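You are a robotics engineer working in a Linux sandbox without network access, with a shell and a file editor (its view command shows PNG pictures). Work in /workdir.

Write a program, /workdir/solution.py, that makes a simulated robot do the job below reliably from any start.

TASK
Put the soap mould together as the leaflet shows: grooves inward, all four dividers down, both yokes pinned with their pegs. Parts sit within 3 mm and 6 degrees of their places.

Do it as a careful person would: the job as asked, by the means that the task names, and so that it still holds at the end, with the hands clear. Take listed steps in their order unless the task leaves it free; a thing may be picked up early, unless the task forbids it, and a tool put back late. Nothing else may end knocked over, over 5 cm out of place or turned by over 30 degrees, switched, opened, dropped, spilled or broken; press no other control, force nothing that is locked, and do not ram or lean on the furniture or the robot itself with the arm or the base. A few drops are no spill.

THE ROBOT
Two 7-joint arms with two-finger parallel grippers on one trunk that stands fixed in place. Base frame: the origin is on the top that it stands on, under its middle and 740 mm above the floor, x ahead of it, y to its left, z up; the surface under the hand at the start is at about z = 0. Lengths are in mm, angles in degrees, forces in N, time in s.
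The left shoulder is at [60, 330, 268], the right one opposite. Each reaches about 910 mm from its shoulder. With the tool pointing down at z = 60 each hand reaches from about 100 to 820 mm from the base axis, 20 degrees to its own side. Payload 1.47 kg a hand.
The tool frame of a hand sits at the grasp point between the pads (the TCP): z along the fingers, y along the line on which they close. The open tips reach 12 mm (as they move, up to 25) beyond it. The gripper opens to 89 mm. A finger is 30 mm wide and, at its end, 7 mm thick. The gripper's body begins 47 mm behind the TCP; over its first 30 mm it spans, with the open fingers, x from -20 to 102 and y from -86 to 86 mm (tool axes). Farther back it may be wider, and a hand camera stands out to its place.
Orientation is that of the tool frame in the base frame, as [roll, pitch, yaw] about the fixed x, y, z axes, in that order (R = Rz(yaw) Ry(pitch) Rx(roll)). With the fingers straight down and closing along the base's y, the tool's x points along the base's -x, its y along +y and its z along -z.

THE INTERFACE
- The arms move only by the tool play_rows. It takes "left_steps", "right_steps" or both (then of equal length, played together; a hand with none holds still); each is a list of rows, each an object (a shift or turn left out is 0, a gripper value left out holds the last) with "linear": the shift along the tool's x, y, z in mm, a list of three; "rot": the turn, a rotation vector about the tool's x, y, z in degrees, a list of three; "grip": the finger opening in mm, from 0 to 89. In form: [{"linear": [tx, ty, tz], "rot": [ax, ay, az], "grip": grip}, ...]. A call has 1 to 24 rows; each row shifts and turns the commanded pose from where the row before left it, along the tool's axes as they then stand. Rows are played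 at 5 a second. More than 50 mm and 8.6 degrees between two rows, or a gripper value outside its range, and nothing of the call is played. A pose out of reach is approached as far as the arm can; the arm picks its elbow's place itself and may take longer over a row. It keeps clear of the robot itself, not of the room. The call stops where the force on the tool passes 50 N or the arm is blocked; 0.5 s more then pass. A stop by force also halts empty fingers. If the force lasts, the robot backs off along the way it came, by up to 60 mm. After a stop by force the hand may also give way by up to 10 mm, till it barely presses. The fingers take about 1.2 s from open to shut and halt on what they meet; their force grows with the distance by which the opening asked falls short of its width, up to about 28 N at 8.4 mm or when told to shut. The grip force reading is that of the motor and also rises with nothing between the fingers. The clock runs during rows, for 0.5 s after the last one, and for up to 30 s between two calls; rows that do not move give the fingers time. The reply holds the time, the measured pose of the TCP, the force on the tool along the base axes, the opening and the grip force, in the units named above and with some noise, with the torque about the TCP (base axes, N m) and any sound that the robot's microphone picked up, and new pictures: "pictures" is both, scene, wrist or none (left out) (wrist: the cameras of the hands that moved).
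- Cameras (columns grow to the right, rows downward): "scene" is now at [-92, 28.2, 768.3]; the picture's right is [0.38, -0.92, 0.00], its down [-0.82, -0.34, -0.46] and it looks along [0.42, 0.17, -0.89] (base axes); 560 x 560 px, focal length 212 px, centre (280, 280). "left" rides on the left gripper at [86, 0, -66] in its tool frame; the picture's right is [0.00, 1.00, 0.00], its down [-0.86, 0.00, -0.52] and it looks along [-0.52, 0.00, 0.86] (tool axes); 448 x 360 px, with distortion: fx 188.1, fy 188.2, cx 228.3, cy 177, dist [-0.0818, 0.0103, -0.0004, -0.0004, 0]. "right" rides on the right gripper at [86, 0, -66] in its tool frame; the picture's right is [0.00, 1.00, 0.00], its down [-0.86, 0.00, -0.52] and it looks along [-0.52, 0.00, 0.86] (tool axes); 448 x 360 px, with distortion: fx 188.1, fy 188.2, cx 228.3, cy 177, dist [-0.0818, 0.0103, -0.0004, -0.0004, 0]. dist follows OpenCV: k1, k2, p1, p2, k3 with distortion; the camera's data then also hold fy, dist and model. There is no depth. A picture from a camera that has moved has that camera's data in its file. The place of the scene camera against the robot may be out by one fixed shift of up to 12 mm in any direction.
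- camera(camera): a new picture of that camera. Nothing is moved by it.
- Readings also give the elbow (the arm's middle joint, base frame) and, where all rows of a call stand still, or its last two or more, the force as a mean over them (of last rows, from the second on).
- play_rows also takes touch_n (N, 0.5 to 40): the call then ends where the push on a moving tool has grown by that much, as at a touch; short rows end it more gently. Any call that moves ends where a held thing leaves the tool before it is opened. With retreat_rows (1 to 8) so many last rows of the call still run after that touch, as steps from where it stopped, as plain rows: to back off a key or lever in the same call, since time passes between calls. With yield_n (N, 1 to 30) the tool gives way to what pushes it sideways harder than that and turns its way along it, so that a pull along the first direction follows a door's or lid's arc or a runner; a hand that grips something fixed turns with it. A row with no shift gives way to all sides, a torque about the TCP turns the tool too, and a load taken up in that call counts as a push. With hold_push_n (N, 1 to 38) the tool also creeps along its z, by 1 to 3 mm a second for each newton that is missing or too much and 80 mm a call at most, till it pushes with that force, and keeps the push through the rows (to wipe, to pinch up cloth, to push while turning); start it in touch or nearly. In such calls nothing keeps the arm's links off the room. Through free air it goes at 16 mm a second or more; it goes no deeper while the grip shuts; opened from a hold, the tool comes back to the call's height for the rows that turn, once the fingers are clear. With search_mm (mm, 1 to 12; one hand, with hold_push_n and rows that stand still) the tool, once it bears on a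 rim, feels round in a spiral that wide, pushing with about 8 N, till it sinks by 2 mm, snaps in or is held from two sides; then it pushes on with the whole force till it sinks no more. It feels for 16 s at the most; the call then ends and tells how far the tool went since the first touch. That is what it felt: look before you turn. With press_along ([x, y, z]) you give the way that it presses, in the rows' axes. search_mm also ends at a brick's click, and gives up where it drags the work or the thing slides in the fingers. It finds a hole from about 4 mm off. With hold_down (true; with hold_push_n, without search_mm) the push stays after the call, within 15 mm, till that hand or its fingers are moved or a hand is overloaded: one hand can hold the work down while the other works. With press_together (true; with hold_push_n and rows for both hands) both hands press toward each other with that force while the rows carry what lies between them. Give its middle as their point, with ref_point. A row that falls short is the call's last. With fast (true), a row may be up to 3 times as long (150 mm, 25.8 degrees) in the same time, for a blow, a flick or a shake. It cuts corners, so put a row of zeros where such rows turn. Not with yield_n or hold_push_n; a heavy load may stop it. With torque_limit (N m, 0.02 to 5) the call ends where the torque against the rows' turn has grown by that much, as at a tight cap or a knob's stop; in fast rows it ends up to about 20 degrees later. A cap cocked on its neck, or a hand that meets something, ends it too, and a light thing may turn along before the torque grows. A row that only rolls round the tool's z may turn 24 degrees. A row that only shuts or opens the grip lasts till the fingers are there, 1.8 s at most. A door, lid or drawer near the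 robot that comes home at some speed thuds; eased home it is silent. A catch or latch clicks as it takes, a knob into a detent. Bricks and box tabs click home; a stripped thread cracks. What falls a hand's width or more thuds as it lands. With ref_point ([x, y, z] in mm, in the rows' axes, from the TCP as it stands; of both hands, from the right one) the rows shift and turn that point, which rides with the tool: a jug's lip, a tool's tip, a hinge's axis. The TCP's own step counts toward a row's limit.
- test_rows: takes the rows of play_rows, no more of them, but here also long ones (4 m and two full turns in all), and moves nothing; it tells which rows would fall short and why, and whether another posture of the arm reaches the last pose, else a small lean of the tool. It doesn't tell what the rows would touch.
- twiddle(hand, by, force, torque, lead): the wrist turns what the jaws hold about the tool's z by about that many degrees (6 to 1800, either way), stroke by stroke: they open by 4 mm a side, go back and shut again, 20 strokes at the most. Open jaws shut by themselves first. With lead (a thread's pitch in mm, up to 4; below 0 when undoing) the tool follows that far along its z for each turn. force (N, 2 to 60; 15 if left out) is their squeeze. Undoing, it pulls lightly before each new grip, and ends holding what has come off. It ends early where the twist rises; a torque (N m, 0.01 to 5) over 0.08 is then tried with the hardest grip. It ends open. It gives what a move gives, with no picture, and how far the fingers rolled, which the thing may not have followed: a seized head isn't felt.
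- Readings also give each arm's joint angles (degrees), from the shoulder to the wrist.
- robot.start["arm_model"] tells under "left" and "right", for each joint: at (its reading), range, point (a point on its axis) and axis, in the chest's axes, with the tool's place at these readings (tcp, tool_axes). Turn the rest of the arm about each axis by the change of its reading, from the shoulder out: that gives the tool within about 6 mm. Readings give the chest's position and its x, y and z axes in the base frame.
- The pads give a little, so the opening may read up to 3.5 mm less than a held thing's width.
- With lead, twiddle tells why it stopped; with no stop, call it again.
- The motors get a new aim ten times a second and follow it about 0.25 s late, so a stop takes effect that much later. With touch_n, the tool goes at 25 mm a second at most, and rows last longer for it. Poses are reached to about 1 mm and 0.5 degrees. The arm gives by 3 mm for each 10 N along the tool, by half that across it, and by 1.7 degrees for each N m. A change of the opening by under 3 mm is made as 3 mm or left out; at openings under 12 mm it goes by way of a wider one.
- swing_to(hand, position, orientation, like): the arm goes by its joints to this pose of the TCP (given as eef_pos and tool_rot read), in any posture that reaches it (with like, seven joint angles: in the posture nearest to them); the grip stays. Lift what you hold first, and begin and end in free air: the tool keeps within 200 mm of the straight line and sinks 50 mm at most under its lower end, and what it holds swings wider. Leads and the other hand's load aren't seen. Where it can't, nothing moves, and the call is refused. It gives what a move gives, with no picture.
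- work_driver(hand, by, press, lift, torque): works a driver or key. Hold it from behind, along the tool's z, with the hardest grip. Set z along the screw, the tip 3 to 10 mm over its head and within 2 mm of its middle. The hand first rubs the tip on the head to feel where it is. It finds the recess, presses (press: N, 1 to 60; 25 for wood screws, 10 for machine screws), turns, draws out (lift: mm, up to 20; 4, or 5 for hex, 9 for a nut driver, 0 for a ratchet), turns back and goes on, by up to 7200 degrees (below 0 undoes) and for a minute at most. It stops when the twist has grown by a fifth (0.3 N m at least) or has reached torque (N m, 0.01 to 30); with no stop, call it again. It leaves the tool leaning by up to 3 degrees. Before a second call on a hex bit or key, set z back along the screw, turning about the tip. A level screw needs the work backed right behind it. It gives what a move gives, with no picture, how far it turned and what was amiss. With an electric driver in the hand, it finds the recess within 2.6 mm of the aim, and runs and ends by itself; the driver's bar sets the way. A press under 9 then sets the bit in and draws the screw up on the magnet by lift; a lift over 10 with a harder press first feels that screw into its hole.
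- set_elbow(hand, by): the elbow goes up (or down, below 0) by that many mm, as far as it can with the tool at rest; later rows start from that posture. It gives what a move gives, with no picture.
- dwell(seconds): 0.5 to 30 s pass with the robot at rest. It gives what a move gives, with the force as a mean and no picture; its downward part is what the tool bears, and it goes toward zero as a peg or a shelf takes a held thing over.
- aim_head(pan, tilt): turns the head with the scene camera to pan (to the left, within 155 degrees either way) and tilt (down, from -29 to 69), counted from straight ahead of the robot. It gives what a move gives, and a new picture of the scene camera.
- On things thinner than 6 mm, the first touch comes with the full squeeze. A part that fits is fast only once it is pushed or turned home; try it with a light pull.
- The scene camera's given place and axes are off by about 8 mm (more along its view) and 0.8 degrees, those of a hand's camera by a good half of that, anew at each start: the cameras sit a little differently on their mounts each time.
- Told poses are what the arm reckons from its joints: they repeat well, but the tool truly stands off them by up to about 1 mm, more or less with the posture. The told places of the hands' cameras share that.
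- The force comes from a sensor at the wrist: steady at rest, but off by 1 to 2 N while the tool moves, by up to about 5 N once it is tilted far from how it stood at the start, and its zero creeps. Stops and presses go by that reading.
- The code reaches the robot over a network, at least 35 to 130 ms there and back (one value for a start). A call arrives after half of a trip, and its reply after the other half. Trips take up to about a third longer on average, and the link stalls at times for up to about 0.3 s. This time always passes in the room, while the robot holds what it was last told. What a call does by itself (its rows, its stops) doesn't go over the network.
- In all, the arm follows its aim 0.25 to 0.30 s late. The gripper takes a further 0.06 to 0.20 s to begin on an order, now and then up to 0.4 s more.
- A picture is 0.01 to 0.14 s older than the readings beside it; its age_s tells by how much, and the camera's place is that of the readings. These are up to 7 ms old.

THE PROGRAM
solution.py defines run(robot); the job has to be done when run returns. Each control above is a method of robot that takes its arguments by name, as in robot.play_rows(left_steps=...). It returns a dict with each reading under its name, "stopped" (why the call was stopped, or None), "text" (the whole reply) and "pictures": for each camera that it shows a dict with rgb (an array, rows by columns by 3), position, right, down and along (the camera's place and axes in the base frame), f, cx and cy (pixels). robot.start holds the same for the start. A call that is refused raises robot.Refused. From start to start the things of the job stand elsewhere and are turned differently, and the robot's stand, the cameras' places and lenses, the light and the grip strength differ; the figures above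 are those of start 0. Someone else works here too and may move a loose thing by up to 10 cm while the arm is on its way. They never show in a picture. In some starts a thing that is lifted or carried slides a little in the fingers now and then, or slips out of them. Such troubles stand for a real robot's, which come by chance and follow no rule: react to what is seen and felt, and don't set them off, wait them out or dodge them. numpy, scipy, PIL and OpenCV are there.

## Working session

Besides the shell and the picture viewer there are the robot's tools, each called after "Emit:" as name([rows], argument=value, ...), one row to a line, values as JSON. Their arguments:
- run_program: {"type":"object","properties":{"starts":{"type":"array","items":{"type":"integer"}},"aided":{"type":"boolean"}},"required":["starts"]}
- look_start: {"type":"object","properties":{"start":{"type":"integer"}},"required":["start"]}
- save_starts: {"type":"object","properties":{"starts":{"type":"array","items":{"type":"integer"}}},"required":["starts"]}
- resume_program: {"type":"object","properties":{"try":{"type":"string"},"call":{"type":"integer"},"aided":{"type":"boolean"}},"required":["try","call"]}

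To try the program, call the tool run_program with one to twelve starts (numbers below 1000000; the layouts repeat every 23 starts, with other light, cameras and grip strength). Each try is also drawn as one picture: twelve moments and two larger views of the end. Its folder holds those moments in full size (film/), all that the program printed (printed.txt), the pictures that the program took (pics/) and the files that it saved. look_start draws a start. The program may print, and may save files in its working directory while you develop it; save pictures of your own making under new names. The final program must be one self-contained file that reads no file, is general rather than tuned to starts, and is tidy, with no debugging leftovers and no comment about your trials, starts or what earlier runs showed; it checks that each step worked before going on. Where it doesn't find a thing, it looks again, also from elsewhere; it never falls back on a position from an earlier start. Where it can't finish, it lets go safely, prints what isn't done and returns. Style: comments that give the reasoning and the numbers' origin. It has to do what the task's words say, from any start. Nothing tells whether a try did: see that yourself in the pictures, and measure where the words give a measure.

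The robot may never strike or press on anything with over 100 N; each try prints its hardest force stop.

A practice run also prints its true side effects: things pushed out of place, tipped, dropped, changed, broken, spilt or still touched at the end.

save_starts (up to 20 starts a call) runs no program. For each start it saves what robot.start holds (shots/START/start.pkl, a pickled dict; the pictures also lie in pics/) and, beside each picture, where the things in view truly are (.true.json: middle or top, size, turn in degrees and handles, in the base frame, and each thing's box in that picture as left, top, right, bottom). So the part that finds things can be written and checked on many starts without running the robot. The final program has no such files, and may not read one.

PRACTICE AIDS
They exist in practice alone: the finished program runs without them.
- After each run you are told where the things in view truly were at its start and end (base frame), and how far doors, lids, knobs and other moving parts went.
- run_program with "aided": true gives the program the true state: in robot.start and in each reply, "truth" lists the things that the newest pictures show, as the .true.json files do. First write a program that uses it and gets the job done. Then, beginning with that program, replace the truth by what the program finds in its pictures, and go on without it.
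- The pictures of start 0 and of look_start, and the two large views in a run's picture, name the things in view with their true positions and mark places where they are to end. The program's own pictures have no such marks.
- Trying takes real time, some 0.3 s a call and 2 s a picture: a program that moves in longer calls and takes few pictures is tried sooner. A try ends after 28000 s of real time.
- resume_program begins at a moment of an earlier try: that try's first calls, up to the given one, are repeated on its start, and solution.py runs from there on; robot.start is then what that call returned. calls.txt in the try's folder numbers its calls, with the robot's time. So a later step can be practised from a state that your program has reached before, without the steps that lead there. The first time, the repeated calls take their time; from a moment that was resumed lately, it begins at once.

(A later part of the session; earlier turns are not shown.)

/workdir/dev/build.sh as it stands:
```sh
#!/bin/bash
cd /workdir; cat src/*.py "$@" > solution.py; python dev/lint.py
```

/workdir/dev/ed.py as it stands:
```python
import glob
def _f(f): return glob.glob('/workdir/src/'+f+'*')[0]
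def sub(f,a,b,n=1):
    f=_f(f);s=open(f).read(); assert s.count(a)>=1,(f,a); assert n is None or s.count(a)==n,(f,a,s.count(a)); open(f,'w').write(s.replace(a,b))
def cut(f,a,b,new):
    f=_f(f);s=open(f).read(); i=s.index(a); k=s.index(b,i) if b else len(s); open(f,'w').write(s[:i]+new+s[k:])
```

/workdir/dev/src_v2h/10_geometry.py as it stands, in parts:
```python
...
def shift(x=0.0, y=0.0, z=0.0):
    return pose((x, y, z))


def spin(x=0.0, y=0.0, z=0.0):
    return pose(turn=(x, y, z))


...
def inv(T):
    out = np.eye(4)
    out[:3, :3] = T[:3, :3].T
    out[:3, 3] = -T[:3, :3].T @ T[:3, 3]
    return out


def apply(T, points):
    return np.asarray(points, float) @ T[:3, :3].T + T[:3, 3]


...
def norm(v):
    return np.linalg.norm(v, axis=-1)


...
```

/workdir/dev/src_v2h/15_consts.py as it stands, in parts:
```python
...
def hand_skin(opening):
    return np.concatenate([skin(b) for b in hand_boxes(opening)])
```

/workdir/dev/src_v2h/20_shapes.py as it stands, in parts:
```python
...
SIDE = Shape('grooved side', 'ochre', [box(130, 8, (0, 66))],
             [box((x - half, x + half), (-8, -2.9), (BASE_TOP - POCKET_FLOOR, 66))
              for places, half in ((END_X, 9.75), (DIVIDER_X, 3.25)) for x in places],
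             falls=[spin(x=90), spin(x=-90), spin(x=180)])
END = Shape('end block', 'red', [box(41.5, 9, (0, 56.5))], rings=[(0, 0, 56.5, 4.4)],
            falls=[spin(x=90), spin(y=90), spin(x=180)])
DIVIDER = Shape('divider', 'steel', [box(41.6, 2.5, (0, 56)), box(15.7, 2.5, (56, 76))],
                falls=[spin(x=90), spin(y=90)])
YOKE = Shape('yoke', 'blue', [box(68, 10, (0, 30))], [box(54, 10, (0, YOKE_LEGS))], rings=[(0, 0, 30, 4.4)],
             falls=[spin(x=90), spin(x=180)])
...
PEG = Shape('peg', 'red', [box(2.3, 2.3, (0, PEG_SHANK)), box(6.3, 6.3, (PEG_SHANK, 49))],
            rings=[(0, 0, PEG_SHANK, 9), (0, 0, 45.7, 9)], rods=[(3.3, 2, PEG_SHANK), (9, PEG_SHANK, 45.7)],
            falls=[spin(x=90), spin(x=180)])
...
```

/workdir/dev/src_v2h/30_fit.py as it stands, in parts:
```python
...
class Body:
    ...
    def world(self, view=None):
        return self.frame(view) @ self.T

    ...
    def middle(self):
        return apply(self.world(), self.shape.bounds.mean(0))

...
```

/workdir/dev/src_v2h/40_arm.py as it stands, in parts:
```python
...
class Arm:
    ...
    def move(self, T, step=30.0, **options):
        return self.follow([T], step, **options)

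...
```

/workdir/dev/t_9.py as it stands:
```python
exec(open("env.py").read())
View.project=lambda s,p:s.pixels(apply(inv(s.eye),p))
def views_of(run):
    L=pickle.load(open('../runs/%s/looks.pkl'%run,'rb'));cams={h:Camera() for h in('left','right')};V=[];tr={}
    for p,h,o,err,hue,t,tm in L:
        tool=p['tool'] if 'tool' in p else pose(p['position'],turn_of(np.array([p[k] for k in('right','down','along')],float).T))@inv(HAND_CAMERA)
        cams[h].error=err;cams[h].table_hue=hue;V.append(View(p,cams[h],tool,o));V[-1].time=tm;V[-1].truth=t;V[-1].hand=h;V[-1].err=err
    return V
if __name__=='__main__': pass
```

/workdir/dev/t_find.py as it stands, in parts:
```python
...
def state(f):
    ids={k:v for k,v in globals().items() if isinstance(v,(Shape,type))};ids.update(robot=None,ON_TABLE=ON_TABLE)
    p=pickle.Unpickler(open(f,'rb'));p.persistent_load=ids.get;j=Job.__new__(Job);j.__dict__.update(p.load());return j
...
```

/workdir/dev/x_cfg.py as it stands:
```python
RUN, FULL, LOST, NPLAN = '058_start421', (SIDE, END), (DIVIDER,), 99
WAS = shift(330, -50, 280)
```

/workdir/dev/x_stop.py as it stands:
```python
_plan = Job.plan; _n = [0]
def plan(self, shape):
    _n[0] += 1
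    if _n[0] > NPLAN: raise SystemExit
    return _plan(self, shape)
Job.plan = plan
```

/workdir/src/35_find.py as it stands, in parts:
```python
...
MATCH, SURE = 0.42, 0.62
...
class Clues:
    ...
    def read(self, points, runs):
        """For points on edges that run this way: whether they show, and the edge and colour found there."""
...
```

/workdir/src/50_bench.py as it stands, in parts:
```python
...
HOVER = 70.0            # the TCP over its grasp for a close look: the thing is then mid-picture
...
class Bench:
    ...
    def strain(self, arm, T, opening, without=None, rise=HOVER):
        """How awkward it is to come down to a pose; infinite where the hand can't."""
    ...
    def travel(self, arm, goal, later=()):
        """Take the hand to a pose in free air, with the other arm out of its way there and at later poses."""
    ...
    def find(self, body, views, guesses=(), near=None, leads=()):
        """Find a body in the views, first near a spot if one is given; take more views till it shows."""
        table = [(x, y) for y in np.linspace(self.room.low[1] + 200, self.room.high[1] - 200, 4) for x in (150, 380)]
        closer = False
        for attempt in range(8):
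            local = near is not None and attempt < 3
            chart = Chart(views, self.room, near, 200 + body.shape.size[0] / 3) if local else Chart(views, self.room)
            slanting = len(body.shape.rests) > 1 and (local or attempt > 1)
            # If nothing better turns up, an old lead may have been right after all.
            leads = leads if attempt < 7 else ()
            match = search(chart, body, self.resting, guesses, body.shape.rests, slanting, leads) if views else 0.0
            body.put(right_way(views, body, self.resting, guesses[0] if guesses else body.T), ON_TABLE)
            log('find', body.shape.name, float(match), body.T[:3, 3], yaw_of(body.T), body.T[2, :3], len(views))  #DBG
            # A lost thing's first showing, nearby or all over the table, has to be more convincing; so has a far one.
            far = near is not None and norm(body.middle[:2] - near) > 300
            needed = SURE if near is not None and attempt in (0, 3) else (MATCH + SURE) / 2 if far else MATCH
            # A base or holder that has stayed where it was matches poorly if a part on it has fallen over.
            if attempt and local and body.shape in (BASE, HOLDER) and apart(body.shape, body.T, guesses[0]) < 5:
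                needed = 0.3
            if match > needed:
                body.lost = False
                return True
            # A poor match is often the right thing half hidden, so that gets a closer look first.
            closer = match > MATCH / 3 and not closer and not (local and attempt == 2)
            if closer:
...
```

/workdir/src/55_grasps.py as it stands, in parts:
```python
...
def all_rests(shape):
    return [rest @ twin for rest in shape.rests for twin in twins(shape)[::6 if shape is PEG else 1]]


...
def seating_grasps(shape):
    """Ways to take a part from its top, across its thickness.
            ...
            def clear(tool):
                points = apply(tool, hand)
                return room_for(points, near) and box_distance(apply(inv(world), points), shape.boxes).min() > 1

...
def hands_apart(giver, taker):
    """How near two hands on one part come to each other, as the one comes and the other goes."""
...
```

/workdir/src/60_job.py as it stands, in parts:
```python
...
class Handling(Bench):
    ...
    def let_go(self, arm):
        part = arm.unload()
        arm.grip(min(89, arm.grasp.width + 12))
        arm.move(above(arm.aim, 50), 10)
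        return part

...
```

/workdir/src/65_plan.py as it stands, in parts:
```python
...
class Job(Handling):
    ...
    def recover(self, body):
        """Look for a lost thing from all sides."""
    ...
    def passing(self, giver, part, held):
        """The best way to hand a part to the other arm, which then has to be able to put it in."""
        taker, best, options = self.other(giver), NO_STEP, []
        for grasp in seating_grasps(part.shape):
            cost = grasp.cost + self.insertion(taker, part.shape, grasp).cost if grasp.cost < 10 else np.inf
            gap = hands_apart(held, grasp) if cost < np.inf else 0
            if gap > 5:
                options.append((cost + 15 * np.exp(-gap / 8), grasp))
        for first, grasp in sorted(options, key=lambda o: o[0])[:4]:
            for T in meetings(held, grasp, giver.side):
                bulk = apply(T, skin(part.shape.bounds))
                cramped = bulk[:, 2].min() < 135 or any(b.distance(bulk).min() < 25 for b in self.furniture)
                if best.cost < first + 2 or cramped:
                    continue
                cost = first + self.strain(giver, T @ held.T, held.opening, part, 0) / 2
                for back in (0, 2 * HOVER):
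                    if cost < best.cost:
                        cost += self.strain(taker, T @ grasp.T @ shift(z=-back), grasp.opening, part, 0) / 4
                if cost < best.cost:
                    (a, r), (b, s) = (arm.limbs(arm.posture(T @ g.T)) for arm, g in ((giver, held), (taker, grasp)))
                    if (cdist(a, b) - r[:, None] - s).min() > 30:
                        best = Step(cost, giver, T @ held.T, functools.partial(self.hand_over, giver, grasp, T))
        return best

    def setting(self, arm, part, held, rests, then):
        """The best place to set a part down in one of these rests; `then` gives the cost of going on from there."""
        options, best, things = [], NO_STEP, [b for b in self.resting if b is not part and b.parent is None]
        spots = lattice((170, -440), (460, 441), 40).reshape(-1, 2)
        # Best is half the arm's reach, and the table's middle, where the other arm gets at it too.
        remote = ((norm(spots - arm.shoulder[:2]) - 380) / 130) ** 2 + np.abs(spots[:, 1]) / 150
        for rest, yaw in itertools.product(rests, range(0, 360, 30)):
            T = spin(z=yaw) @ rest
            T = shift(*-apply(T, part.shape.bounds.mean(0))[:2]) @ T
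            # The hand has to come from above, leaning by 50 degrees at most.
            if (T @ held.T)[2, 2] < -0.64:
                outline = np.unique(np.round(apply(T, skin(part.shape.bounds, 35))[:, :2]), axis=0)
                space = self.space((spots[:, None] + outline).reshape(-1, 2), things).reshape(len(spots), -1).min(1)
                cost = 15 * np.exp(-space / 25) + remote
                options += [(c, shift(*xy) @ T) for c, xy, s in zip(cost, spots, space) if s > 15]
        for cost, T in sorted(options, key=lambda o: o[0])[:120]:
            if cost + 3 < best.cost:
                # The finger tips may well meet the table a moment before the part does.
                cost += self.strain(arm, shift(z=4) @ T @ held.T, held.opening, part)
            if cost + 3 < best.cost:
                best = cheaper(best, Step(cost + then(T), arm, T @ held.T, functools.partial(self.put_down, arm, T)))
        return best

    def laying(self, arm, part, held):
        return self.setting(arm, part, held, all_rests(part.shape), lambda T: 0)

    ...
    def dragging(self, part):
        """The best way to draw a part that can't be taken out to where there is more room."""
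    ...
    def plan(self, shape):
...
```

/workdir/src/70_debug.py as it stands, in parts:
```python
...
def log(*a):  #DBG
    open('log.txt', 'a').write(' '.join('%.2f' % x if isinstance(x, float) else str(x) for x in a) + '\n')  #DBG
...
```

View /workdir/runs/061_start421/film.png

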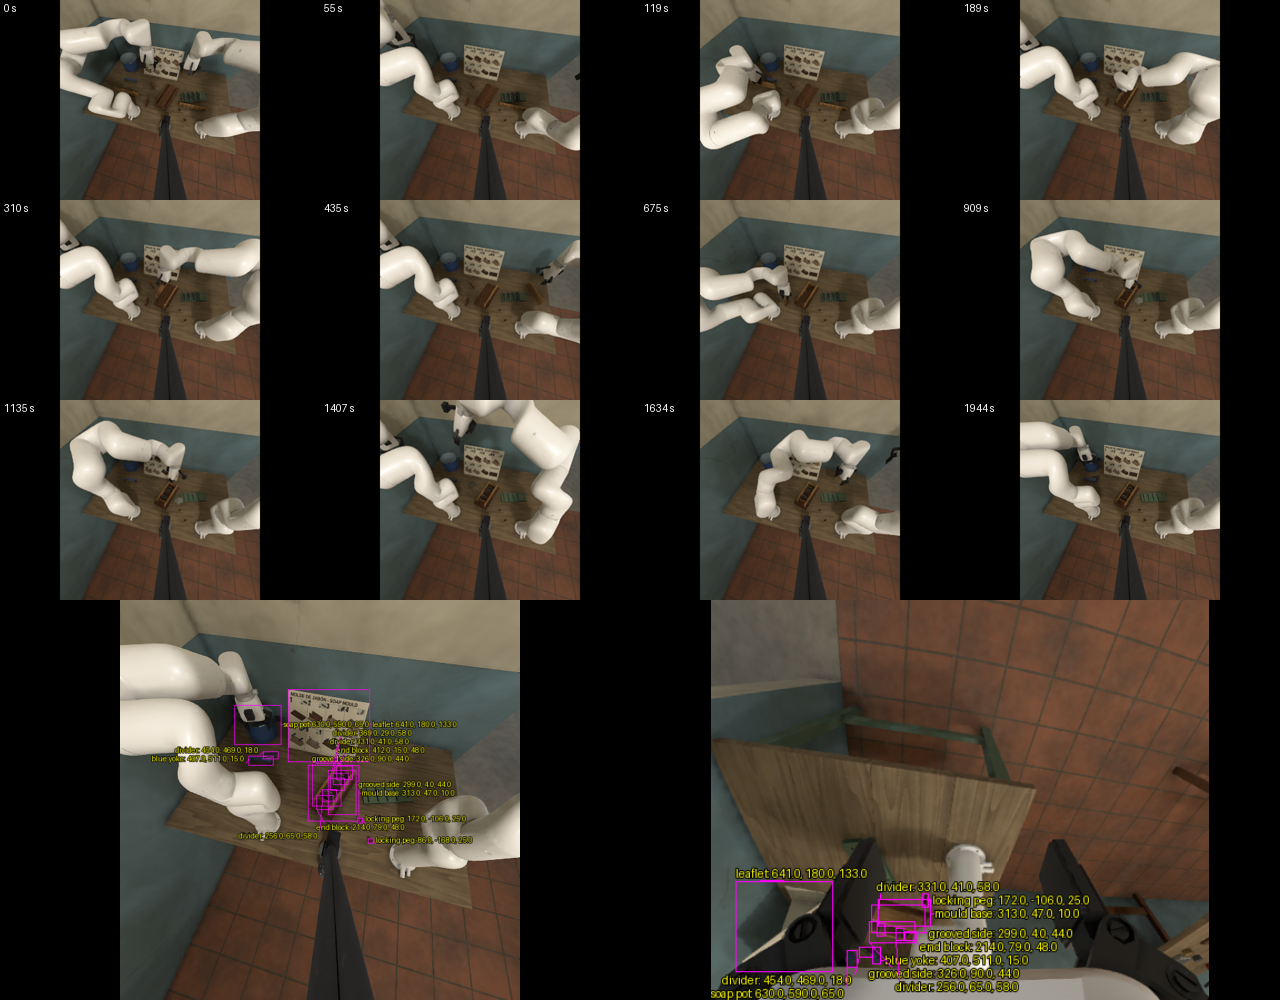

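```bash
cd /workdir/dev; export OMP_NUM_THREADS=1; cat > t_61.py <<'E'
exec(open("t_find.py").read().split("def one")[0])
j=state('../runs/061_start421/s1930.1.pkl');j.strains.clear()
arm=j.arms[0];part=arm.load
print(arm.grasp, inv(part.in_hand), sep='\n')
for name,held in (('planned',arm.grasp),('measured',arm.grasp._replace(T=inv(part.in_hand)))):
    print(name,'pass',j.passing(arm,part,held).cost,'lay',j.laying(arm,part,held).cost)
    print([round(hands_apart(held,g),1) for g in seating_grasps(DIVIDER) if g.cost<10])
    for rest in all_rests(DIVIDER):
        T=rest@held.T
        print(T[2,2].round(2),apply(T,hand_skin(held.opening))[:,2].min().round(1))
print(j.plan(DIVIDER))
E
python t_61.py; python - <<'E'
import glob,re,numpy as np
rows=[]
for f in sorted(glob.glob('/workdir/runs/0[3-6]*/log.txt')):
    L=open(f).read().split('\n')
    for i,l in enumerate(L):
        m=re.match(r'find (\D+) (\S+) \[(.*?)\] \S+ \[(.*?)\] (\d+)',l)
        if m and i+1<len(L) and L[i+1].startswith('@'):
            z=np.abs(np.array(m[4].split(),float))
            if float(m[2])<.62 and any(x.startswith('@') for x in L[:i]):
                nxt=next((x for x in L[i+2:i+9] if x.startswith(('TROUBLE','grip'))),'')
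                rows.append((m[1],m[2],'slant' if z.max()<.999 else 'level',m[5],f.split('/')[-2],nxt[:70]))
for r in sorted(rows): print(*r)
E
```

```text
Grasp(cost=np.float64(3.6948527150908523), T=array([[-0.  , -1.  ,  0.  ,  0.  ],
       [-0.42, -0.  ,  0.91, -2.92],
       [-0.91,  0.  , -0.42, 35.66],
       [ 0.  ,  0.  ,  0.  ,  1.  ]]), width=np.float64(83.2), opening=89, seats=False)
[[-0.   -1.    0.   -0.  ]
 [-0.42 -0.    0.91 -2.1 ]
 [-0.91  0.   -0.42 34.74]
 [ 0.    0.    0.    1.  ]]
planned pass 8.99520024360904 lay inf
[np.float64(5.2), np.float64(5.2), np.float64(5.2), np.float64(5.2), np.float64(5.2), np.float64(5.2), np.float64(4.4), np.float64(2.1), np.float64(4.4), np.float64(2.1)]
-0.42 -39.0
-0.42 -39.0
0.91 -171.5
-0.91 -11.8
-0.0 -44.9
0.0 -44.9
measured pass inf lay inf
[np.float64(4.4), np.float64(4.4), np.float64(4.4), np.float64(4.4), np.float64(4.4), np.float64(4.4), np.float64(4.4), np.float64(2.9), np.float64(4.4), np.float64(2.9)]
-0.42 -39.9
-0.42 -39.9
0.91 -170.7
-0.91 -12.6
-0.0 -44.9
0.0 -44.9
Step(cost=inf, arm=None, goal=None, do=None)
divider 0.44 slant 6 061_start421 TROUBLE the right arm has no free way
divider 0.44 slant 6 061_start421 grip 0.00 [ 1.5  0.3 -0.2] [-0.33  0.48  0.16  0.15 -0.08  0.08]
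divider 0.47 slant 6 051_start10 TROUBLE the fingers did not get hold of the divider
divider 0.49 slant 6 045_start311 grip 10.90 [-0.1  1.7 -1. ] [-0.22  0.21 -0.41  0.31  0.15 -0.2 ]
divider 0.54 level 6 055_start16 grip 4.90 [0.2 0.4 0.3] [-0.52  0.17 -1.41 -0.21  0.   -0.13]
divider 0.54 slant 20 051_start10 grip 4.80 [0.  0.3 0.7] [-0.23 -0.44  0.28  0.01 -0.04  0.08]
divider 0.56 slant 20 032_start4 grip 4.80 [-0.1  0.1 -0.1] [ 0.33 -0.07 -0.19  0.15  0.17 -0.  ]
divider 0.59 slant 12 056_start10 grip 4.80 [-0.1  0.1  0.4] [-0.19 -0.21 -1.28  0.14  0.11  0.25]
divider 0.61 slant 6 045_start311 
grooved side 0.47 slant 6 060_start416 grip 67.60 [0.  2.3 0.6] [-0.39 -0.39 -0.46 -0.03 -0.15 -0.04]
grooved side 0.54 slant 6 060_start416 TROUBLE the grooved side does not show where it was
grooved side 0.57 level 16 059_start416 
grooved side 0.60 slant 6 032_start21 grip 66.00 [-0.4  0.3  0.1] [-1.12 -0.67 -1.25  0.02 -0.02 -0.05]
mould base 0.55 level 6 030_start15 
mould base 0.57 level 6 030_start15 
mould base 0.58 level 6 030_start15 
mould base 0.58 level 6 032_start2 
mould base 0.60 level 6 032_start2 
peg 0.54 level 6 031_start7 grip 17.90 [ 1.9  1.1 -1.2] [-0.11 -0.61  0.39  0.08  0.05 -0.19]
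peg 0.54 level 6 051_start3 grip 8.00 [ 1.  -0.3  0.5] [ 0.34 -0.51 -1.8  -0.04  0.22 -0.08]
peg 0.55 level 6 051_start3 TROUBLE the peg does not show where it was
peg 0.60 slant 6 032_start8 grip 7.80 [-0.2  0.7  0.1] [-0.15  0.5  -0.07 -0.12  0.06 -0.24]
peg 0.61 level 6 051_start3 grip 0.00 [ 0.3 -0.4  0.5] [ 1.38 -1.55  3.58 -0.27 -0.23  0.13]
```

```bash
cd /workdir/dev; export OMP_NUM_THREADS=1; python - <<'E'
from ed import *
sub('50','''            # If nothing better turns up, an old lead may have been right after all.
            leads = leads if attempt < 7 else ()
''','''            # If nothing better turns up, an old lead or a weak match may have been right after all.
            leads, choosy = (leads, near is not None) if attempt < 7 else ((), False)
''')
sub('50','''            # A lost thing's first showing, nearby or all over the table, has to be more convincing; so has a far one.
            far = near is not None and norm(body.middle[:2] - near) > 300
            needed = SURE if near is not None and attempt in (0, 3) else (MATCH + SURE) / 2 if far else MATCH
''','''            # A lost thing has to be more convincing, most of all at its first showing nearby or all over the table.
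            needed = (SURE if attempt in (0, 3) else (MATCH + SURE) / 2) if choosy else MATCH
''')
sub('65','''            if gap > 5:
''','''            # Before the part is picked up, 3 mm are kept in hand for how it will truly sit in the fingers.
            if gap > (2 if giver.load is part else 5):
''')
sub('65','''            # The hand has to come from above, leaning by 50 degrees at most.
            if (T @ held.T)[2, 2] < -0.64:
''','''            # The finger tips may meet the table before the part does; one that is to lie flat can then tip down.
            proud = max(4, 0.5 - apply(T @ held.T, hand_skin(held.opening))[:, 2].min())
            # The hand has to come from above, leaning by 50 degrees at most.
            if (T @ held.T)[2, 2] < -0.64 and proud < (16 if len(rests) > 1 else 4.5):
''')
sub('65','''                cost = 15 * np.exp(-space / 25) + remote
                options += [(c, shift(*xy) @ T) for c, xy, s in zip(cost, spots, space) if s > 15]
        for cost, T in sorted(options, key=lambda o: o[0])[:120]:
            if cost + 3 < best.cost:
                # The finger tips may well meet the table a moment before the part does.
                cost += self.strain(arm, shift(z=4) @ T @ held.T, held.opening, part)
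''','''                cost = 15 * np.exp(-space / 25) + remote + proud - 4
                options += [(c, shift(*xy) @ T, proud) for c, xy, s in zip(cost, spots, space) if s > 15]
        for cost, T, proud in sorted(options, key=lambda o: o[0])[:120]:
            if cost + 3 < best.cost:
                cost += self.strain(arm, shift(z=proud) @ T @ held.T, held.opening, part)
''')
E
python t_61.py | tail -22 | cut -c1-200; cd ..;  bash dev/build.sh dev/x_cfg.py dev/x_truth.py dev/x_stop.py
```

```text
0.91 -171.5
-0.91 -11.8
-0.0 -44.9
0.0 -44.9
measured pass 9.806208691455009 lay 12.381733965185788
[np.float64(4.4), np.float64(4.4), np.float64(4.4), np.float64(4.4), np.float64(4.4), np.float64(4.4), np.float64(4.4), np.float64(2.9), np.float64(4.4), np.float64(2.9)]
-0.42 -39.9
-0.42 -39.9
0.91 -170.7
-0.91 -12.6
-0.0 -44.9
0.0 -44.9
Step(cost=np.float64(39.80620869145501), arm=<__main__.Arm object at 0x7f6ccdc117f0>, goal=array([[ -0.02,   1.  ,  -0.03, 329.45],
       [  0.9 ,  -0.  ,  -0.44,  14.2 ],
       [ -0.44,  -0.03,  -0.9 , 264.36],
       [  0.  ,   0.  ,   0.  ,   1.  ]]), do=functools.partial(<bound method Handling.hand_over of <__main__.Job object at 0x7f6ccdc116a0>>, <__main__.Arm object at 0x7f6ccdc117f0>, Grasp(cost=np.flo
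       [ 0.  ,  1.  ,  0.  ,  0.  ],
       [-0.  ,  0.  , -1.  , 76.95],
       [ 0.  ,  0.  ,  0.  ,  1.  ]]), width=5, opening=23, seats=True), array([[ -1.  ,  -0.02,   0.03, 328.47],
       [  0.  ,  -0.77,  -0.63,  34.6 ],
       [  0.03,  -0.63,   0.77, 236.18],
       [  0.  ,   0.  ,   0.  ,   1.  ]])))
BAD {('open', 2302), ('glob', 2300), ('convert', 2302)}
unused: ['HOLDER_FLOOR', 'WAS']
```

Emit:
resume_program(try="058_start421", call=646, aided=true)

```text
start 421: the program ran to its end; ended at 2210 s after 330 calls; force stops 0; side effects: none; picture: runs/062_start421/film.png
truly, at the start (base frame, mm): mould base middle [304.0, 49.0, 10.0], turned -17.0 degrees; grooved side middle [240.0, 467.0, 33.0], turned 88.0 degrees; end block middle [182.0, 232.0, 28.0], turned -90.0 degrees; blue yoke middle [409.0, 511.0, 15.0], turned -178.0 degrees; locking peg middle [172.0, -106.0, 25.0], turned -8.0 degrees; grooved side middle [235.0, -220.0, 33.0], turned -90.0 degrees; end block middle [394.0, 234.0, 28.0], turned 131.0 degrees; locking peg middle [86.0, -168.0, 25.0], turned -162.0 degrees; divider middle [328.0, -130.0, 42.0], turned -73.0 degrees; divider middle [343.0, -178.0, 42.0], turned -73.0 degrees; divider middle [358.0, -226.0, 42.0], turned -73.0 degrees; divider middle [372.0, -273.0, 42.0], turned -73.0 degrees; divider holder middle [359.0, -230.0, 9.0], turned -73.0 degrees; leaflet middle [641.0, 180.0, 133.0], turned -91.0 degrees
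truly, at the end (base frame, mm): mould base middle [313.0, 47.0, 10.0], turned -18.0 degrees; grooved side middle [299.0, 4.0, 44.0], turned 162.0 degrees; end block middle [214.0, 80.0, 48.0], turned -18.0 degrees; blue yoke middle [412.0, 15.0, 76.0], turned 162.0 degrees; locking peg middle [412.0, 15.0, 86.0], turned 73.0 degrees; grooved side middle [327.0, 90.0, 44.0], turned -18.0 degrees; end block middle [412.0, 15.0, 48.0], turned 162.0 degrees; blue yoke middle [214.0, 80.0, 76.0], turned 162.0 degrees; locking peg middle [214.0, 80.0, 86.0], turned -134.0 degrees; divider middle [294.0, 53.0, 58.0], turned 162.0 degrees; divider middle [331.0, 41.0, 58.0], turned 162.0 degrees; divider middle [368.0, 29.0, 58.0], turned 162.0 degrees; divider middle [257.0, 65.0, 58.0], turned -18.0 degrees; divider holder middle [359.0, -231.0, 9.0], turned -73.0 degrees; leaflet middle [641.0, 180.0, 133.0], turned -91.0 degrees
The mould is put together.
```

```bash
cd /workdir; d=$(ls -d runs/06* | tail -1); echo $d; sed -n '/^vacant/,$p' $d/log.txt | grep -vE '^  ' | cut -c1-200
```

```text
runs/062_start421
vacant [0, 0, 1, 2, 2]
@1442.2
find divider 0.24 [327.7  125.73  -0.01] -23.32 [0. 0. 1.] 4
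find divider 0.26 [329.56 128.94  52.49] 162.37 [ 0.   -0.01 -1.  ] 6
find divider 0.37 [ 393.74 -137.14    0.01] 108.36 [ 0.   -0.5   0.87] 10
find divider 0.62 [714.19 493.    65.33] -4.23 [-0.79  0.21 -0.57] 18
@1663.9
plan divider inf None 3s
@1663.9
find divider 0.55 [647.97 687.23   0.  ] 0.90 [-0. -0.  1.] 4
find divider 0.55 [648.31 687.28   0.01] 0.19 [-0. -0.  1.] 6
@1737.7
plan divider inf None 1s
@1737.7
find divider 0.40 [653.18 687.66   0.01] -178.50 [-0. -0.  1.] 4
find divider 0.38 [653.55 688.07   0.01] -178.90 [-0. -0.  1.] 6
find divider 0.33 [653.55 678.28  59.67] -5.89 [-0.03  0.   -1.  ] 9
find divider 0.86 [484.81 481.81   1.49] -69.14 [0.01 0.9  0.44] 17
@1892.7
plan divider 56.27 ('left', 'take', array([459.95, 472.66,  22.71]), array([ 0.47,  0.17, -0.87]), np.float64(21.320451730652785)) 3s
check divider 0.95 [0.91 0.03 0.05 0.   0.   0.26]
feel None [ 1.04  0.19 -4.33 -0.07 -0.04  0.17] 1.86
grip 83.20 [1.4 0.6 0.3] [ 0.74  0.29 -1.13 -0.03 -0.14  0.17]
@1935.7
plan divider 48.25 ('left', 'put_down', array([413.44, 205.96,  31.87]), array([-0.28, -0.48, -0.83]), np.float64(59.999999999999986)) 1s
put [ 0.86  0.74  0.43  0.16  0.   -0.06] [0.5 0.  0.3]
@1952.1
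plan divider 1.25 ('left', 'take', array([410.  , 200.  ,  76.95]), array([-0.,  0., -1.]), np.float64(-30.000000000000043)) 0s
check divider 0.90 [ 1.1   0.54 -0.    0.   -0.   -1.12]
grip 4.80 [ 1.1 -0.1  0. ] [ 0.1   0.16 -0.42  0.1   0.17  0.13]
@1968.5
plan divider 1.24 ('left', 'insert', array([294.45,  53.02,  96.53]), array([ 0.,  0., -1.]), np.float64(-108.00000000000003)) 0s
@2005.9
plan yoke 1.51 ('left', 'take', array([408.74, 511.61,  42.06]), array([ 0.,  0., -1.]), np.float64(-87.46516980138261)) 0s
check yoke 0.97 [-1.02  0.18  0.03 -0.   -0.   -0.35]
grip 20.00 [ 1.2 -0.2 -0.3] [-0.53  0.06  0.02  0.1   0.   -0.09]
@2027.2
plan yoke 1.27 ('left', 'insert', array([412.66,  15.69, 103.23]), array([ 0.,  0., -1.]), np.float64(-107.85075923220846)) 0s
@2049.3
plan yoke 8.97 ('left', 'take', array([101.94, 465.2 ,  46.43]), array([ 0.27, -0.42, -0.87]), np.float64(122.32529932104812)) 0s
check yoke 0.95 [-0.7   0.04  0.01  0.   -0.   -0.14]
grip 20.00 [ 1.5 -0.1 -0.3] [-0.24  0.24 -0.18 -0.13 -0.18 -0.03]
@2068.7
plan yoke 1.76 ('left', 'insert', array([215.86,  85.31, 107.14]), array([-0.16, -0.48, -0.86]), np.float64(71.85540313124295)) 0s
@2093.0
plan peg 1.77 ('right', 'take', array([ 172.22, -106.35,   56.86]), array([ 0.,  0., -1.]), np.float64(-14.551390720183797)) 6s
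check peg 0.82 [-0.55  0.17 -0.01  0.    0.    0.  ]
grip 17.90 [0.2 0.1 0.2] [ 0.59 -0.14 -0.   -0.1   0.03  0.25]
@2123.7
plan peg 1.15 ('right', 'insert', array([412.85,  15.23, 117.69]), array([ 0., -0., -1.]), np.float64(71.96749497081981)) 1s
@2147.1
plan peg 4.75 ('right', 'take', array([  87.5 , -167.24,   59.91]), array([-0.23, -0.13, -0.97]), np.float64(28.91682008644883)) 3s
check peg 0.75 [-0.56 -0.65 -0.01  0.    0.    0.  ]
grip 17.90 [ 0.3  0.3 -0.2] [ 0.23 -0.08  0.21 -0.05  0.09 -0.02]
@2165.4
plan peg 1.37 ('right', 'insert', array([214.29,  80.88, 120.74]), array([-0.14, -0.22, -0.97]), np.float64(57.01980531998973)) 0s
@2187.3
```

```bash
cd /workdir; cp -r src dev/src_v2i; cat dev/x_drop.py; echo ----; cat dev/x_drop2.py; echo
```

```text
_take = Handling.take; _insert = Handling.insert; _survey = Job.survey; DROPS = {}; RNG = [None]
def survey(self):
    _survey(self); r = RNG[0] = np.random.default_rng(SEED + int(self.base.T[0, 3] * 7 + self.base.T[1, 3]) % 1000)
    for k in r.choice(12, NDROP, replace=False): DROPS[int(k)] = 'lift' if r.random() < .65 else 'way'
    log('DROPS', DROPS)
Job.survey = survey
def drop(arm, mode):
    r = RNG[0]; a = r.uniform(0, 2 * np.pi); t = r.uniform(0, 10)
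    log('DROP', mode, arm.load.shape.name, arm.aim[:3, 3])
    arm.move(arm.aim @ spin(t * np.cos(a), t * np.sin(a)))
    arm.robot.play_rows(**{arm.name + '_steps': [{'grip': float(min(89, arm.grasp.width + 14))}]}); arm.robot.dwell(seconds=.6)
    arm.grip(0)
def count(self): return sum(len(self.mounted(s)) for s in STEPS)
def take(self, arm, part, grasp, later):
    _take(self, arm, part, grasp, later)
    if DROPS.get(count(self)) == 'lift':
        del DROPS[count(self)]; arm.lift(RNG[0].uniform(0, 40)); drop(arm, 'lift')
def insert(self, arm, place, twin):
    if DROPS.get(count(self)) == 'way':
        del DROPS[count(self)]; T = arm.aim.copy(); f = RNG[0].uniform(.2, .9)
        T[:3, 3] += f * ((self.base.T @ place)[:3, 3] - T[:3, 3]); T[2, 3] = CARRY_HEIGHT
        with contextlib.suppress(Trouble): self.travel(arm, T)
        drop(arm, 'way')
    _insert(self, arm, place, twin)
Handling.take, Handling.insert = take, insert
SEED, NDROP = 1, 8
_assemble = Job.assemble
def assemble(self):
    import copy
    while True:
        try: return _assemble(self)
        except Trouble as t:
            due = [s for s in STEPS if self.vacant(s)]; log('FAILED', t)
            if not due or due[0] in (SIDE, END) or self.base.lost or self.holder.lost: raise
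            shape = due[0]; self.give_up()
            P = self.loose(shape); part = ([p for p in P if p.lost] or sorted(P, key=lambda p: abs(p.world()[2, 2])))[0]
            if part.lost: self.bodies.remove(part)
            else: part.shape = globals().setdefault('SPARE' + shape.name, copy.copy(shape))
            place = self.vacant(shape)[0]
            for s in (shape, PEG) if shape is YOKE else (shape,): STEPS[s] = [p for p in STEPS[s] if norm(p[:2, 3] - place[:2, 3]) > 1]
Job.assemble = assemble
def count(self): return 12 - sum(len(self.vacant(s)) for s in STEPS)
----
_take = Handling.take; _insert = Handling.insert; _survey = Job.survey; DROPS = {}; RNG = [None]
def survey(self):
    _survey(self); r = RNG[0] = np.random.default_rng(SEED + int(self.base.T[0, 3] * 7 + self.base.T[1, 3]) % 1000)
    for k in range(12): DROPS[k] = 2 if 4 <= k < 8 else int(r.random() < POTHER)
    log('DROPS', DROPS)
Job.survey = survey
def drop(arm, mode):
    r = RNG[0]; a = r.uniform(0, 2 * np.pi); t = r.uniform(0, 7)
    log('DROP', mode, arm.load.shape.name, arm.aim[:3, 3])
    arm.move(arm.aim @ spin(t * np.cos(a), t * np.sin(a)))
    arm.robot.play_rows(**{arm.name + '_steps': [{'grip': float(min(89, arm.grasp.width + 14))}]}); arm.robot.dwell(seconds=.6)
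    arm.grip(0)
def count(self): return sum(len(self.mounted(s)) for s in STEPS)
def take(self, arm, part, grasp, later):
    _take(self, arm, part, grasp, later)
    if DROPS.get(count(self)) and grasp.seats:
        DROPS[count(self)] -= 1; arm.lift(RNG[0].uniform(-35, 90)); drop(arm, 'lift')
Handling.take = take
SEED, POTHER = 1, 0.25
_assemble = Job.assemble
def assemble(self):
    import copy
    while True:
        try: return _assemble(self)
        except Trouble as t:
            due = [s for s in STEPS if self.vacant(s)]; log('FAILED', t)
            if not due or due[0] in (SIDE, END) or self.base.lost or self.holder.lost: raise
            shape = due[0]; self.give_up()
            P = self.loose(shape); part = ([p for p in P if p.lost] or sorted(P, key=lambda p: abs(p.world()[2, 2])))[0]
            if part.lost: self.bodies.remove(part)
            else: part.shape = globals().setdefault('SPARE' + shape.name, copy.copy(shape))
            place = self.vacant(shape)[0]
            for s in (shape, PEG) if shape is YOKE else (shape,): STEPS[s] = [p for p in STEPS[s] if norm(p[:2, 3] - place[:2, 3]) > 1]
Job.assemble = assemble
def count(self): return 12 - sum(len(self.vacant(s)) for s in STEPS)
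```

```bash
cd /workdir
cat > dev/x_drag.py <<'E'
def assemble(self):
    r = np.random.default_rng(3)
    for shape in (DIVIDER, END, PEG, YOKE, SIDE):
        self.strains.clear()
        step = self.plan(shape); step.do(); arm = step.arm; part = arm.load
        step = self.setting(arm, part, arm.grasp, shape.rests[:1], lambda T: 0)
        self.travel(arm, shift(z=HOVER) @ step.goal)
        arm.move(shift(z=18) @ step.goal @ spin(x=28 if shape is not YOKE else 40))
        self.let_go(arm).lost = True
        self.recover(part)
        for k in range(2):
            self.strains.clear(); clock = time.time()
            step = self.dragging(part); was = part.middle
            log('DRAG', shape.name, float(step.cost), part.world()[2, :3], '%.0fs' % (time.time() - clock))
            if not step.do: break
            try: step.do()
            except Trouble as t: log(t)
            want = part.middle; self.recover(part)
            log('RESULT', want - was, part.middle - was, part.world()[2, :3])
Job.assemble = assemble
E
bash dev/build.sh dev/x_drag.py
```

```text
lint ok
unused: ['HOLDER_FLOOR']
```

Emit:
run_program(starts=[3], aided=true)

```text
start 3: the program ran to its end; ended at 352 s after 152 calls; force stops 0; side effects: none; picture: runs/063_start3/film.png
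truly, at the start (base frame, mm): mould base middle [287.0, 132.0, 10.0], turned -90.0 degrees; grooved side middle [237.0, 452.0, 33.0], turned 98.0 degrees; end block middle [154.0, 127.0, 28.0], turned 42.0 degrees; blue yoke middle [415.0, 397.0, 15.0], turned 106.0 degrees; locking peg middle [205.0, -253.0, 25.0], turned 168.0 degrees; grooved side middle [127.0, -116.0, 33.0], turned -70.0 degrees; end block middle [405.0, 262.0, 28.0], turned -169.0 degrees; blue yoke middle [413.0, 527.0, 15.0], turned 93.0 degrees; locking peg middle [443.0, -261.0, 25.0], turned -174.0 degrees; divider middle [336.0, -102.0, 42.0], turned -92.0 degrees; divider middle [334.0, -152.0, 42.0], turned -92.0 degrees; divider middle [332.0, -202.0, 42.0], turned -92.0 degrees; divider middle [330.0, -252.0, 42.0], turned -92.0 degrees; leaflet middle [619.0, 178.0, 133.0], turned -92.0 degrees; soap pot middle [630.0, 590.0, 65.0], turned -82.0 degrees; divider holder middle [332.0, -207.0, 9.0], turned -92.0 degrees
truly, at the end (base frame, mm): mould base middle [287.0, 132.0, 10.0], turned -90.0 degrees; grooved side middle [237.0, 452.0, 33.0], turned 98.0 degrees; end block middle [154.0, 127.0, 28.0], turned 42.0 degrees; blue yoke middle [415.0, 397.0, 15.0], turned 106.0 degrees; locking peg middle [205.0, -253.0, 25.0], turned 168.0 degrees; grooved side middle [127.0, -116.0, 33.0], turned -70.0 degrees; end block middle [451.0, 120.0, 28.0], turned -26.0 degrees; blue yoke middle [413.0, 527.0, 15.0], turned 93.0 degrees; locking peg middle [443.0, -261.0, 25.0], turned -174.0 degrees; divider middle [520.0, -168.0, 3.0], turned -5.0 degrees; divider middle [334.0, -152.0, 42.0], turned -92.0 degrees; divider middle [332.0, -202.0, 42.0], turned -92.0 degrees; divider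 middle [330.0, -252.0, 42.0], turned -92.0 degrees; leaflet middle [619.0, 178.0, 133.0], turned -92.0 degrees; divider holder middle [332.0, -207.0, 9.0], turned -92.0 degrees
Not finished: the end block has slipped out of the fingers. Not in place: 2 x grooved side, 2 x end block, 4 x divider, 2 x yoke, 2 x peg.
```

```bash
cd /workdir; d=$(ls -d runs/06* | tail -1); echo $d; sed -n '/^room/,$p' $d/log.txt | grep -vE '^  (marks| k)' | cut -c1-200
```

```text
runs/063_start3
room [ -74. -606.] [760. 834.] [array([-2.84,  0.45,  4.62,  0.1 , -0.07, -0.41]), array([-5.93,  4.17, -1.63,  0.28, -0.26, -0.12])]
check divider holder 0.86 [-0.36 -0.09  0.26 -0.12 -0.    0.03]
grip 4.80 [-0.1  0.2  0.7] [ 0.26 -0.37  0.24  0.24 -0.07 -0.24]
find divider 0.86 [ 399.   -119.91    2.57] 85.81 [-0.  1.  0.] 4
DRAG divider 1.45 [-0.  1.  0.] 23s
drag None stopped in row 12 (right hand): the force on the tool changed by as much as was asked; the commanded pose now lies on the row's line, as far along as the tool got [ 0.7   0.29 -0.58  0.2  -0
  dragged None [ 48.8  -12.51  -0.68   0.3   -0.1    0.  ] [-2.5  0.5 11.7]
the divider could not be taken where it lay
find divider 0.89 [ 446.84 -132.74    2.61] 85.59 [0. 1. 0.] 4
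RESULT [ 48.3  -12.94   0.  ] [ 47.83 -12.97   0.03] [0. 1. 0.]
DRAG divider 1.33 [0. 1. 0.] 21s
drag None stopped in row 13 (right hand): the force on the tool changed by as much as was asked; the commanded pose now lies on the row's line, as far along as the tool got [ 0.27 -0.14 -0.51  0.   -0
  dragged None [ 35.77 -32.04  -0.71   0.26  -0.15   0.2 ] [-2.5  2.6 10.7]
  short right 7.25 None [ 13.9  13.7   5.1 123.9  -1.5  42.2  49.8] 
the divider could not be taken where it lay
find divider 0.90 [ 481.98 -164.6     2.63] 85.32 [0. 1. 0.] 4
RESULT [ 35.36 -35.36   0.  ] [ 35.12 -32.04   0.02] [0. 1. 0.]
check end block 0.82 [-0.15  0.    0.03  0.    0.    0.04]
grip 18.00 [-0.5 -0.6 -0.5] [ 0.32  0.62  0.46  0.05  0.11 -0.08]
GIVE UP the end block has slipped out of the fingers
```

```bash
cd /workdir; cat > dev/x_drag.py <<'E'
def trial(self, shape):
        self.strains.clear()
        step = self.plan(shape); step.do(); arm = step.arm; part = arm.load
        step = self.setting(arm, part, arm.grasp, shape.rests[:1], lambda T: 0)
        self.travel(arm, shift(z=HOVER) @ step.goal)
        arm.move(shift(z=30) @ step.goal @ spin(x=30 if shape is not YOKE else 42))
        self.let_go(arm).lost = True
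        self.recover(part)
        for k in range(1):
            self.strains.clear(); clock = time.time()
            step = self.dragging(part); was = part.middle
            log('DRAG', shape.name, float(step.cost), part.world()[2, :3], '%.0fs' % (time.time() - clock))
            if not step.do: break
            try: step.do()
            except Trouble as t: log(t)
            want = part.middle; self.recover(part)
            log('RESULT', want - was, part.middle - was, part.world()[2, :3])
def assemble(self):
    for shape in (END, PEG, YOKE, SIDE):
        try: trial(self, shape)
        except Trouble as t:
            log('T', t)
            for b in self.bodies:
                if b.lost: self.recover(b)
Job.assemble = assemble
E
bash dev/build.sh dev/x_drag.py
```

```text
BAD {('args of trial', 2312)}
unused: ['HOLDER_FLOOR']
```

Emit:
run_program(starts=[3,6], aided=true)

```text
start 3: the program ran to its end; ended at 692 s after 303 calls; force stops 0; side effects: none; picture: runs/064_start3/film.png
truly, at the start (base frame, mm): mould base middle [287.0, 132.0, 10.0], turned -90.0 degrees; grooved side middle [237.0, 452.0, 33.0], turned 98.0 degrees; end block middle [154.0, 127.0, 28.0], turned 42.0 degrees; blue yoke middle [415.0, 397.0, 15.0], turned 106.0 degrees; locking peg middle [205.0, -253.0, 25.0], turned 168.0 degrees; grooved side middle [127.0, -116.0, 33.0], turned -70.0 degrees; end block middle [405.0, 262.0, 28.0], turned -169.0 degrees; blue yoke middle [413.0, 527.0, 15.0], turned 93.0 degrees; locking peg middle [443.0, -261.0, 25.0], turned -174.0 degrees; divider middle [336.0, -102.0, 42.0], turned -92.0 degrees; divider middle [334.0, -152.0, 42.0], turned -92.0 degrees; divider middle [332.0, -202.0, 42.0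], turned -92.0 degrees; divider middle [330.0, -252.0, 42.0], turned -92.0 degrees; leaflet middle [619.0, 178.0, 133.0], turned -92.0 degrees; soap pot middle [630.0, 590.0, 65.0], turned -82.0 degrees; divider holder middle [332.0, -207.0, 9.0], turned -92.0 degrees
truly, at the end (base frame, mm): mould base middle [287.0, 132.0, 10.0], turned -90.0 degrees; grooved side middle [338.0, 339.0, 19.0], turned 135.0 degrees; end block middle [154.0, 127.0, 28.0], turned 42.0 degrees; blue yoke middle [413.0, 410.0, 10.0], turned 29.0 degrees; locking peg middle [205.0, -253.0, 25.0], turned 168.0 degrees; grooved side middle [127.0, -116.0, 33.0], turned -70.0 degrees; end block middle [452.0, 112.0, 9.0], turned 178.0 degrees; blue yoke middle [413.0, 527.0, 15.0], turned 93.0 degrees; locking peg middle [472.0, -105.0, 9.0], turned -39.0 degrees; divider middle [336.0, -102.0, 42.0], turned -92.0 degrees; divider middle [334.0, -152.0, 42.0], turned -92.0 degrees; divider middle [332.0, -202.0, 42.0], turned -92.0 degrees; divider middle [330.0, -252.0, 42.0], turned -92.0 degrees; leaflet middle [619.0, 178.0, 133.0], turned -92.0 degrees; soap pot middle [630.0, 590.0, 65.0], turned -82.0 degrees
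The mould is put together.

start 6: the program ran to its end; ended at 711 s after 307 calls; force stops 0; side effects: none; picture: runs/064_start6/film.png
truly, at the start (base frame, mm): mould base middle [176.0, 14.0, 10.0], turned -99.0 degrees; grooved side middle [215.0, 358.0, 33.0], turned 88.0 degrees; end block middle [154.0, 283.0, 28.0], turned -29.0 degrees; blue yoke middle [406.0, 315.0, 15.0], turned -101.0 degrees; locking peg middle [90.0, -216.0, 25.0], turned -9.0 degrees; grooved side middle [241.0, -324.0, 33.0], turned -108.0 degrees; end block middle [418.0, 167.0, 28.0], turned 40.0 degrees; blue yoke middle [307.0, 422.0, 15.0], turned 146.0 degrees; locking peg middle [369.0, -109.0, 25.0], turned 112.0 degrees; divider middle [387.0, -211.0, 42.0], turned -92.0 degrees; divider middle [385.0, -261.0, 42.0], turned -92.0 degrees; divider middle [384.0, -311.0, 42.0], turned -92.0 degrees; divider middle [383.0, -361.0, 42.0], turned -92.0 degrees; divider holder middle [384.0, -316.0, 9.0], turned -92.0 degrees; leaflet middle [640.0, -78.0, 133.0], turned -90.0 degrees
truly, at the end (base frame, mm): mould base middle [176.0, 14.0, 10.0], turned -99.0 degrees; grooved side middle [215.0, 358.0, 33.0], turned 88.0 degrees; end block middle [154.0, 283.0, 28.0], turned -29.0 degrees; blue yoke middle [425.0, 289.0, 10.0], turned 100.0 degrees; locking peg middle [90.0, -216.0, 25.0], turned -9.0 degrees; grooved side middle [327.0, -151.0, 17.0], turned 49.0 degrees; end block middle [399.0, 85.0, 9.0], turned 120.0 degrees; blue yoke middle [307.0, 422.0, 15.0], turned 146.0 degrees; locking peg middle [415.0, -87.0, 9.0], turned 56.0 degrees; divider middle [387.0, -211.0, 42.0], turned -92.0 degrees; divider middle [385.0,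 -261.0, 42.0], turned -92.0 degrees; divider middle [384.0, -311.0, 42.0], turned -92.0 degrees; divider middle [383.0, -361.0, 42.0], turned -92.0 degrees; divider holder middle [384.0, -316.0, 9.0], turned -92.0 degrees; leaflet middle [640.0, -78.0, 133.0], turned -90.0 degrees
The mould is put together.
```

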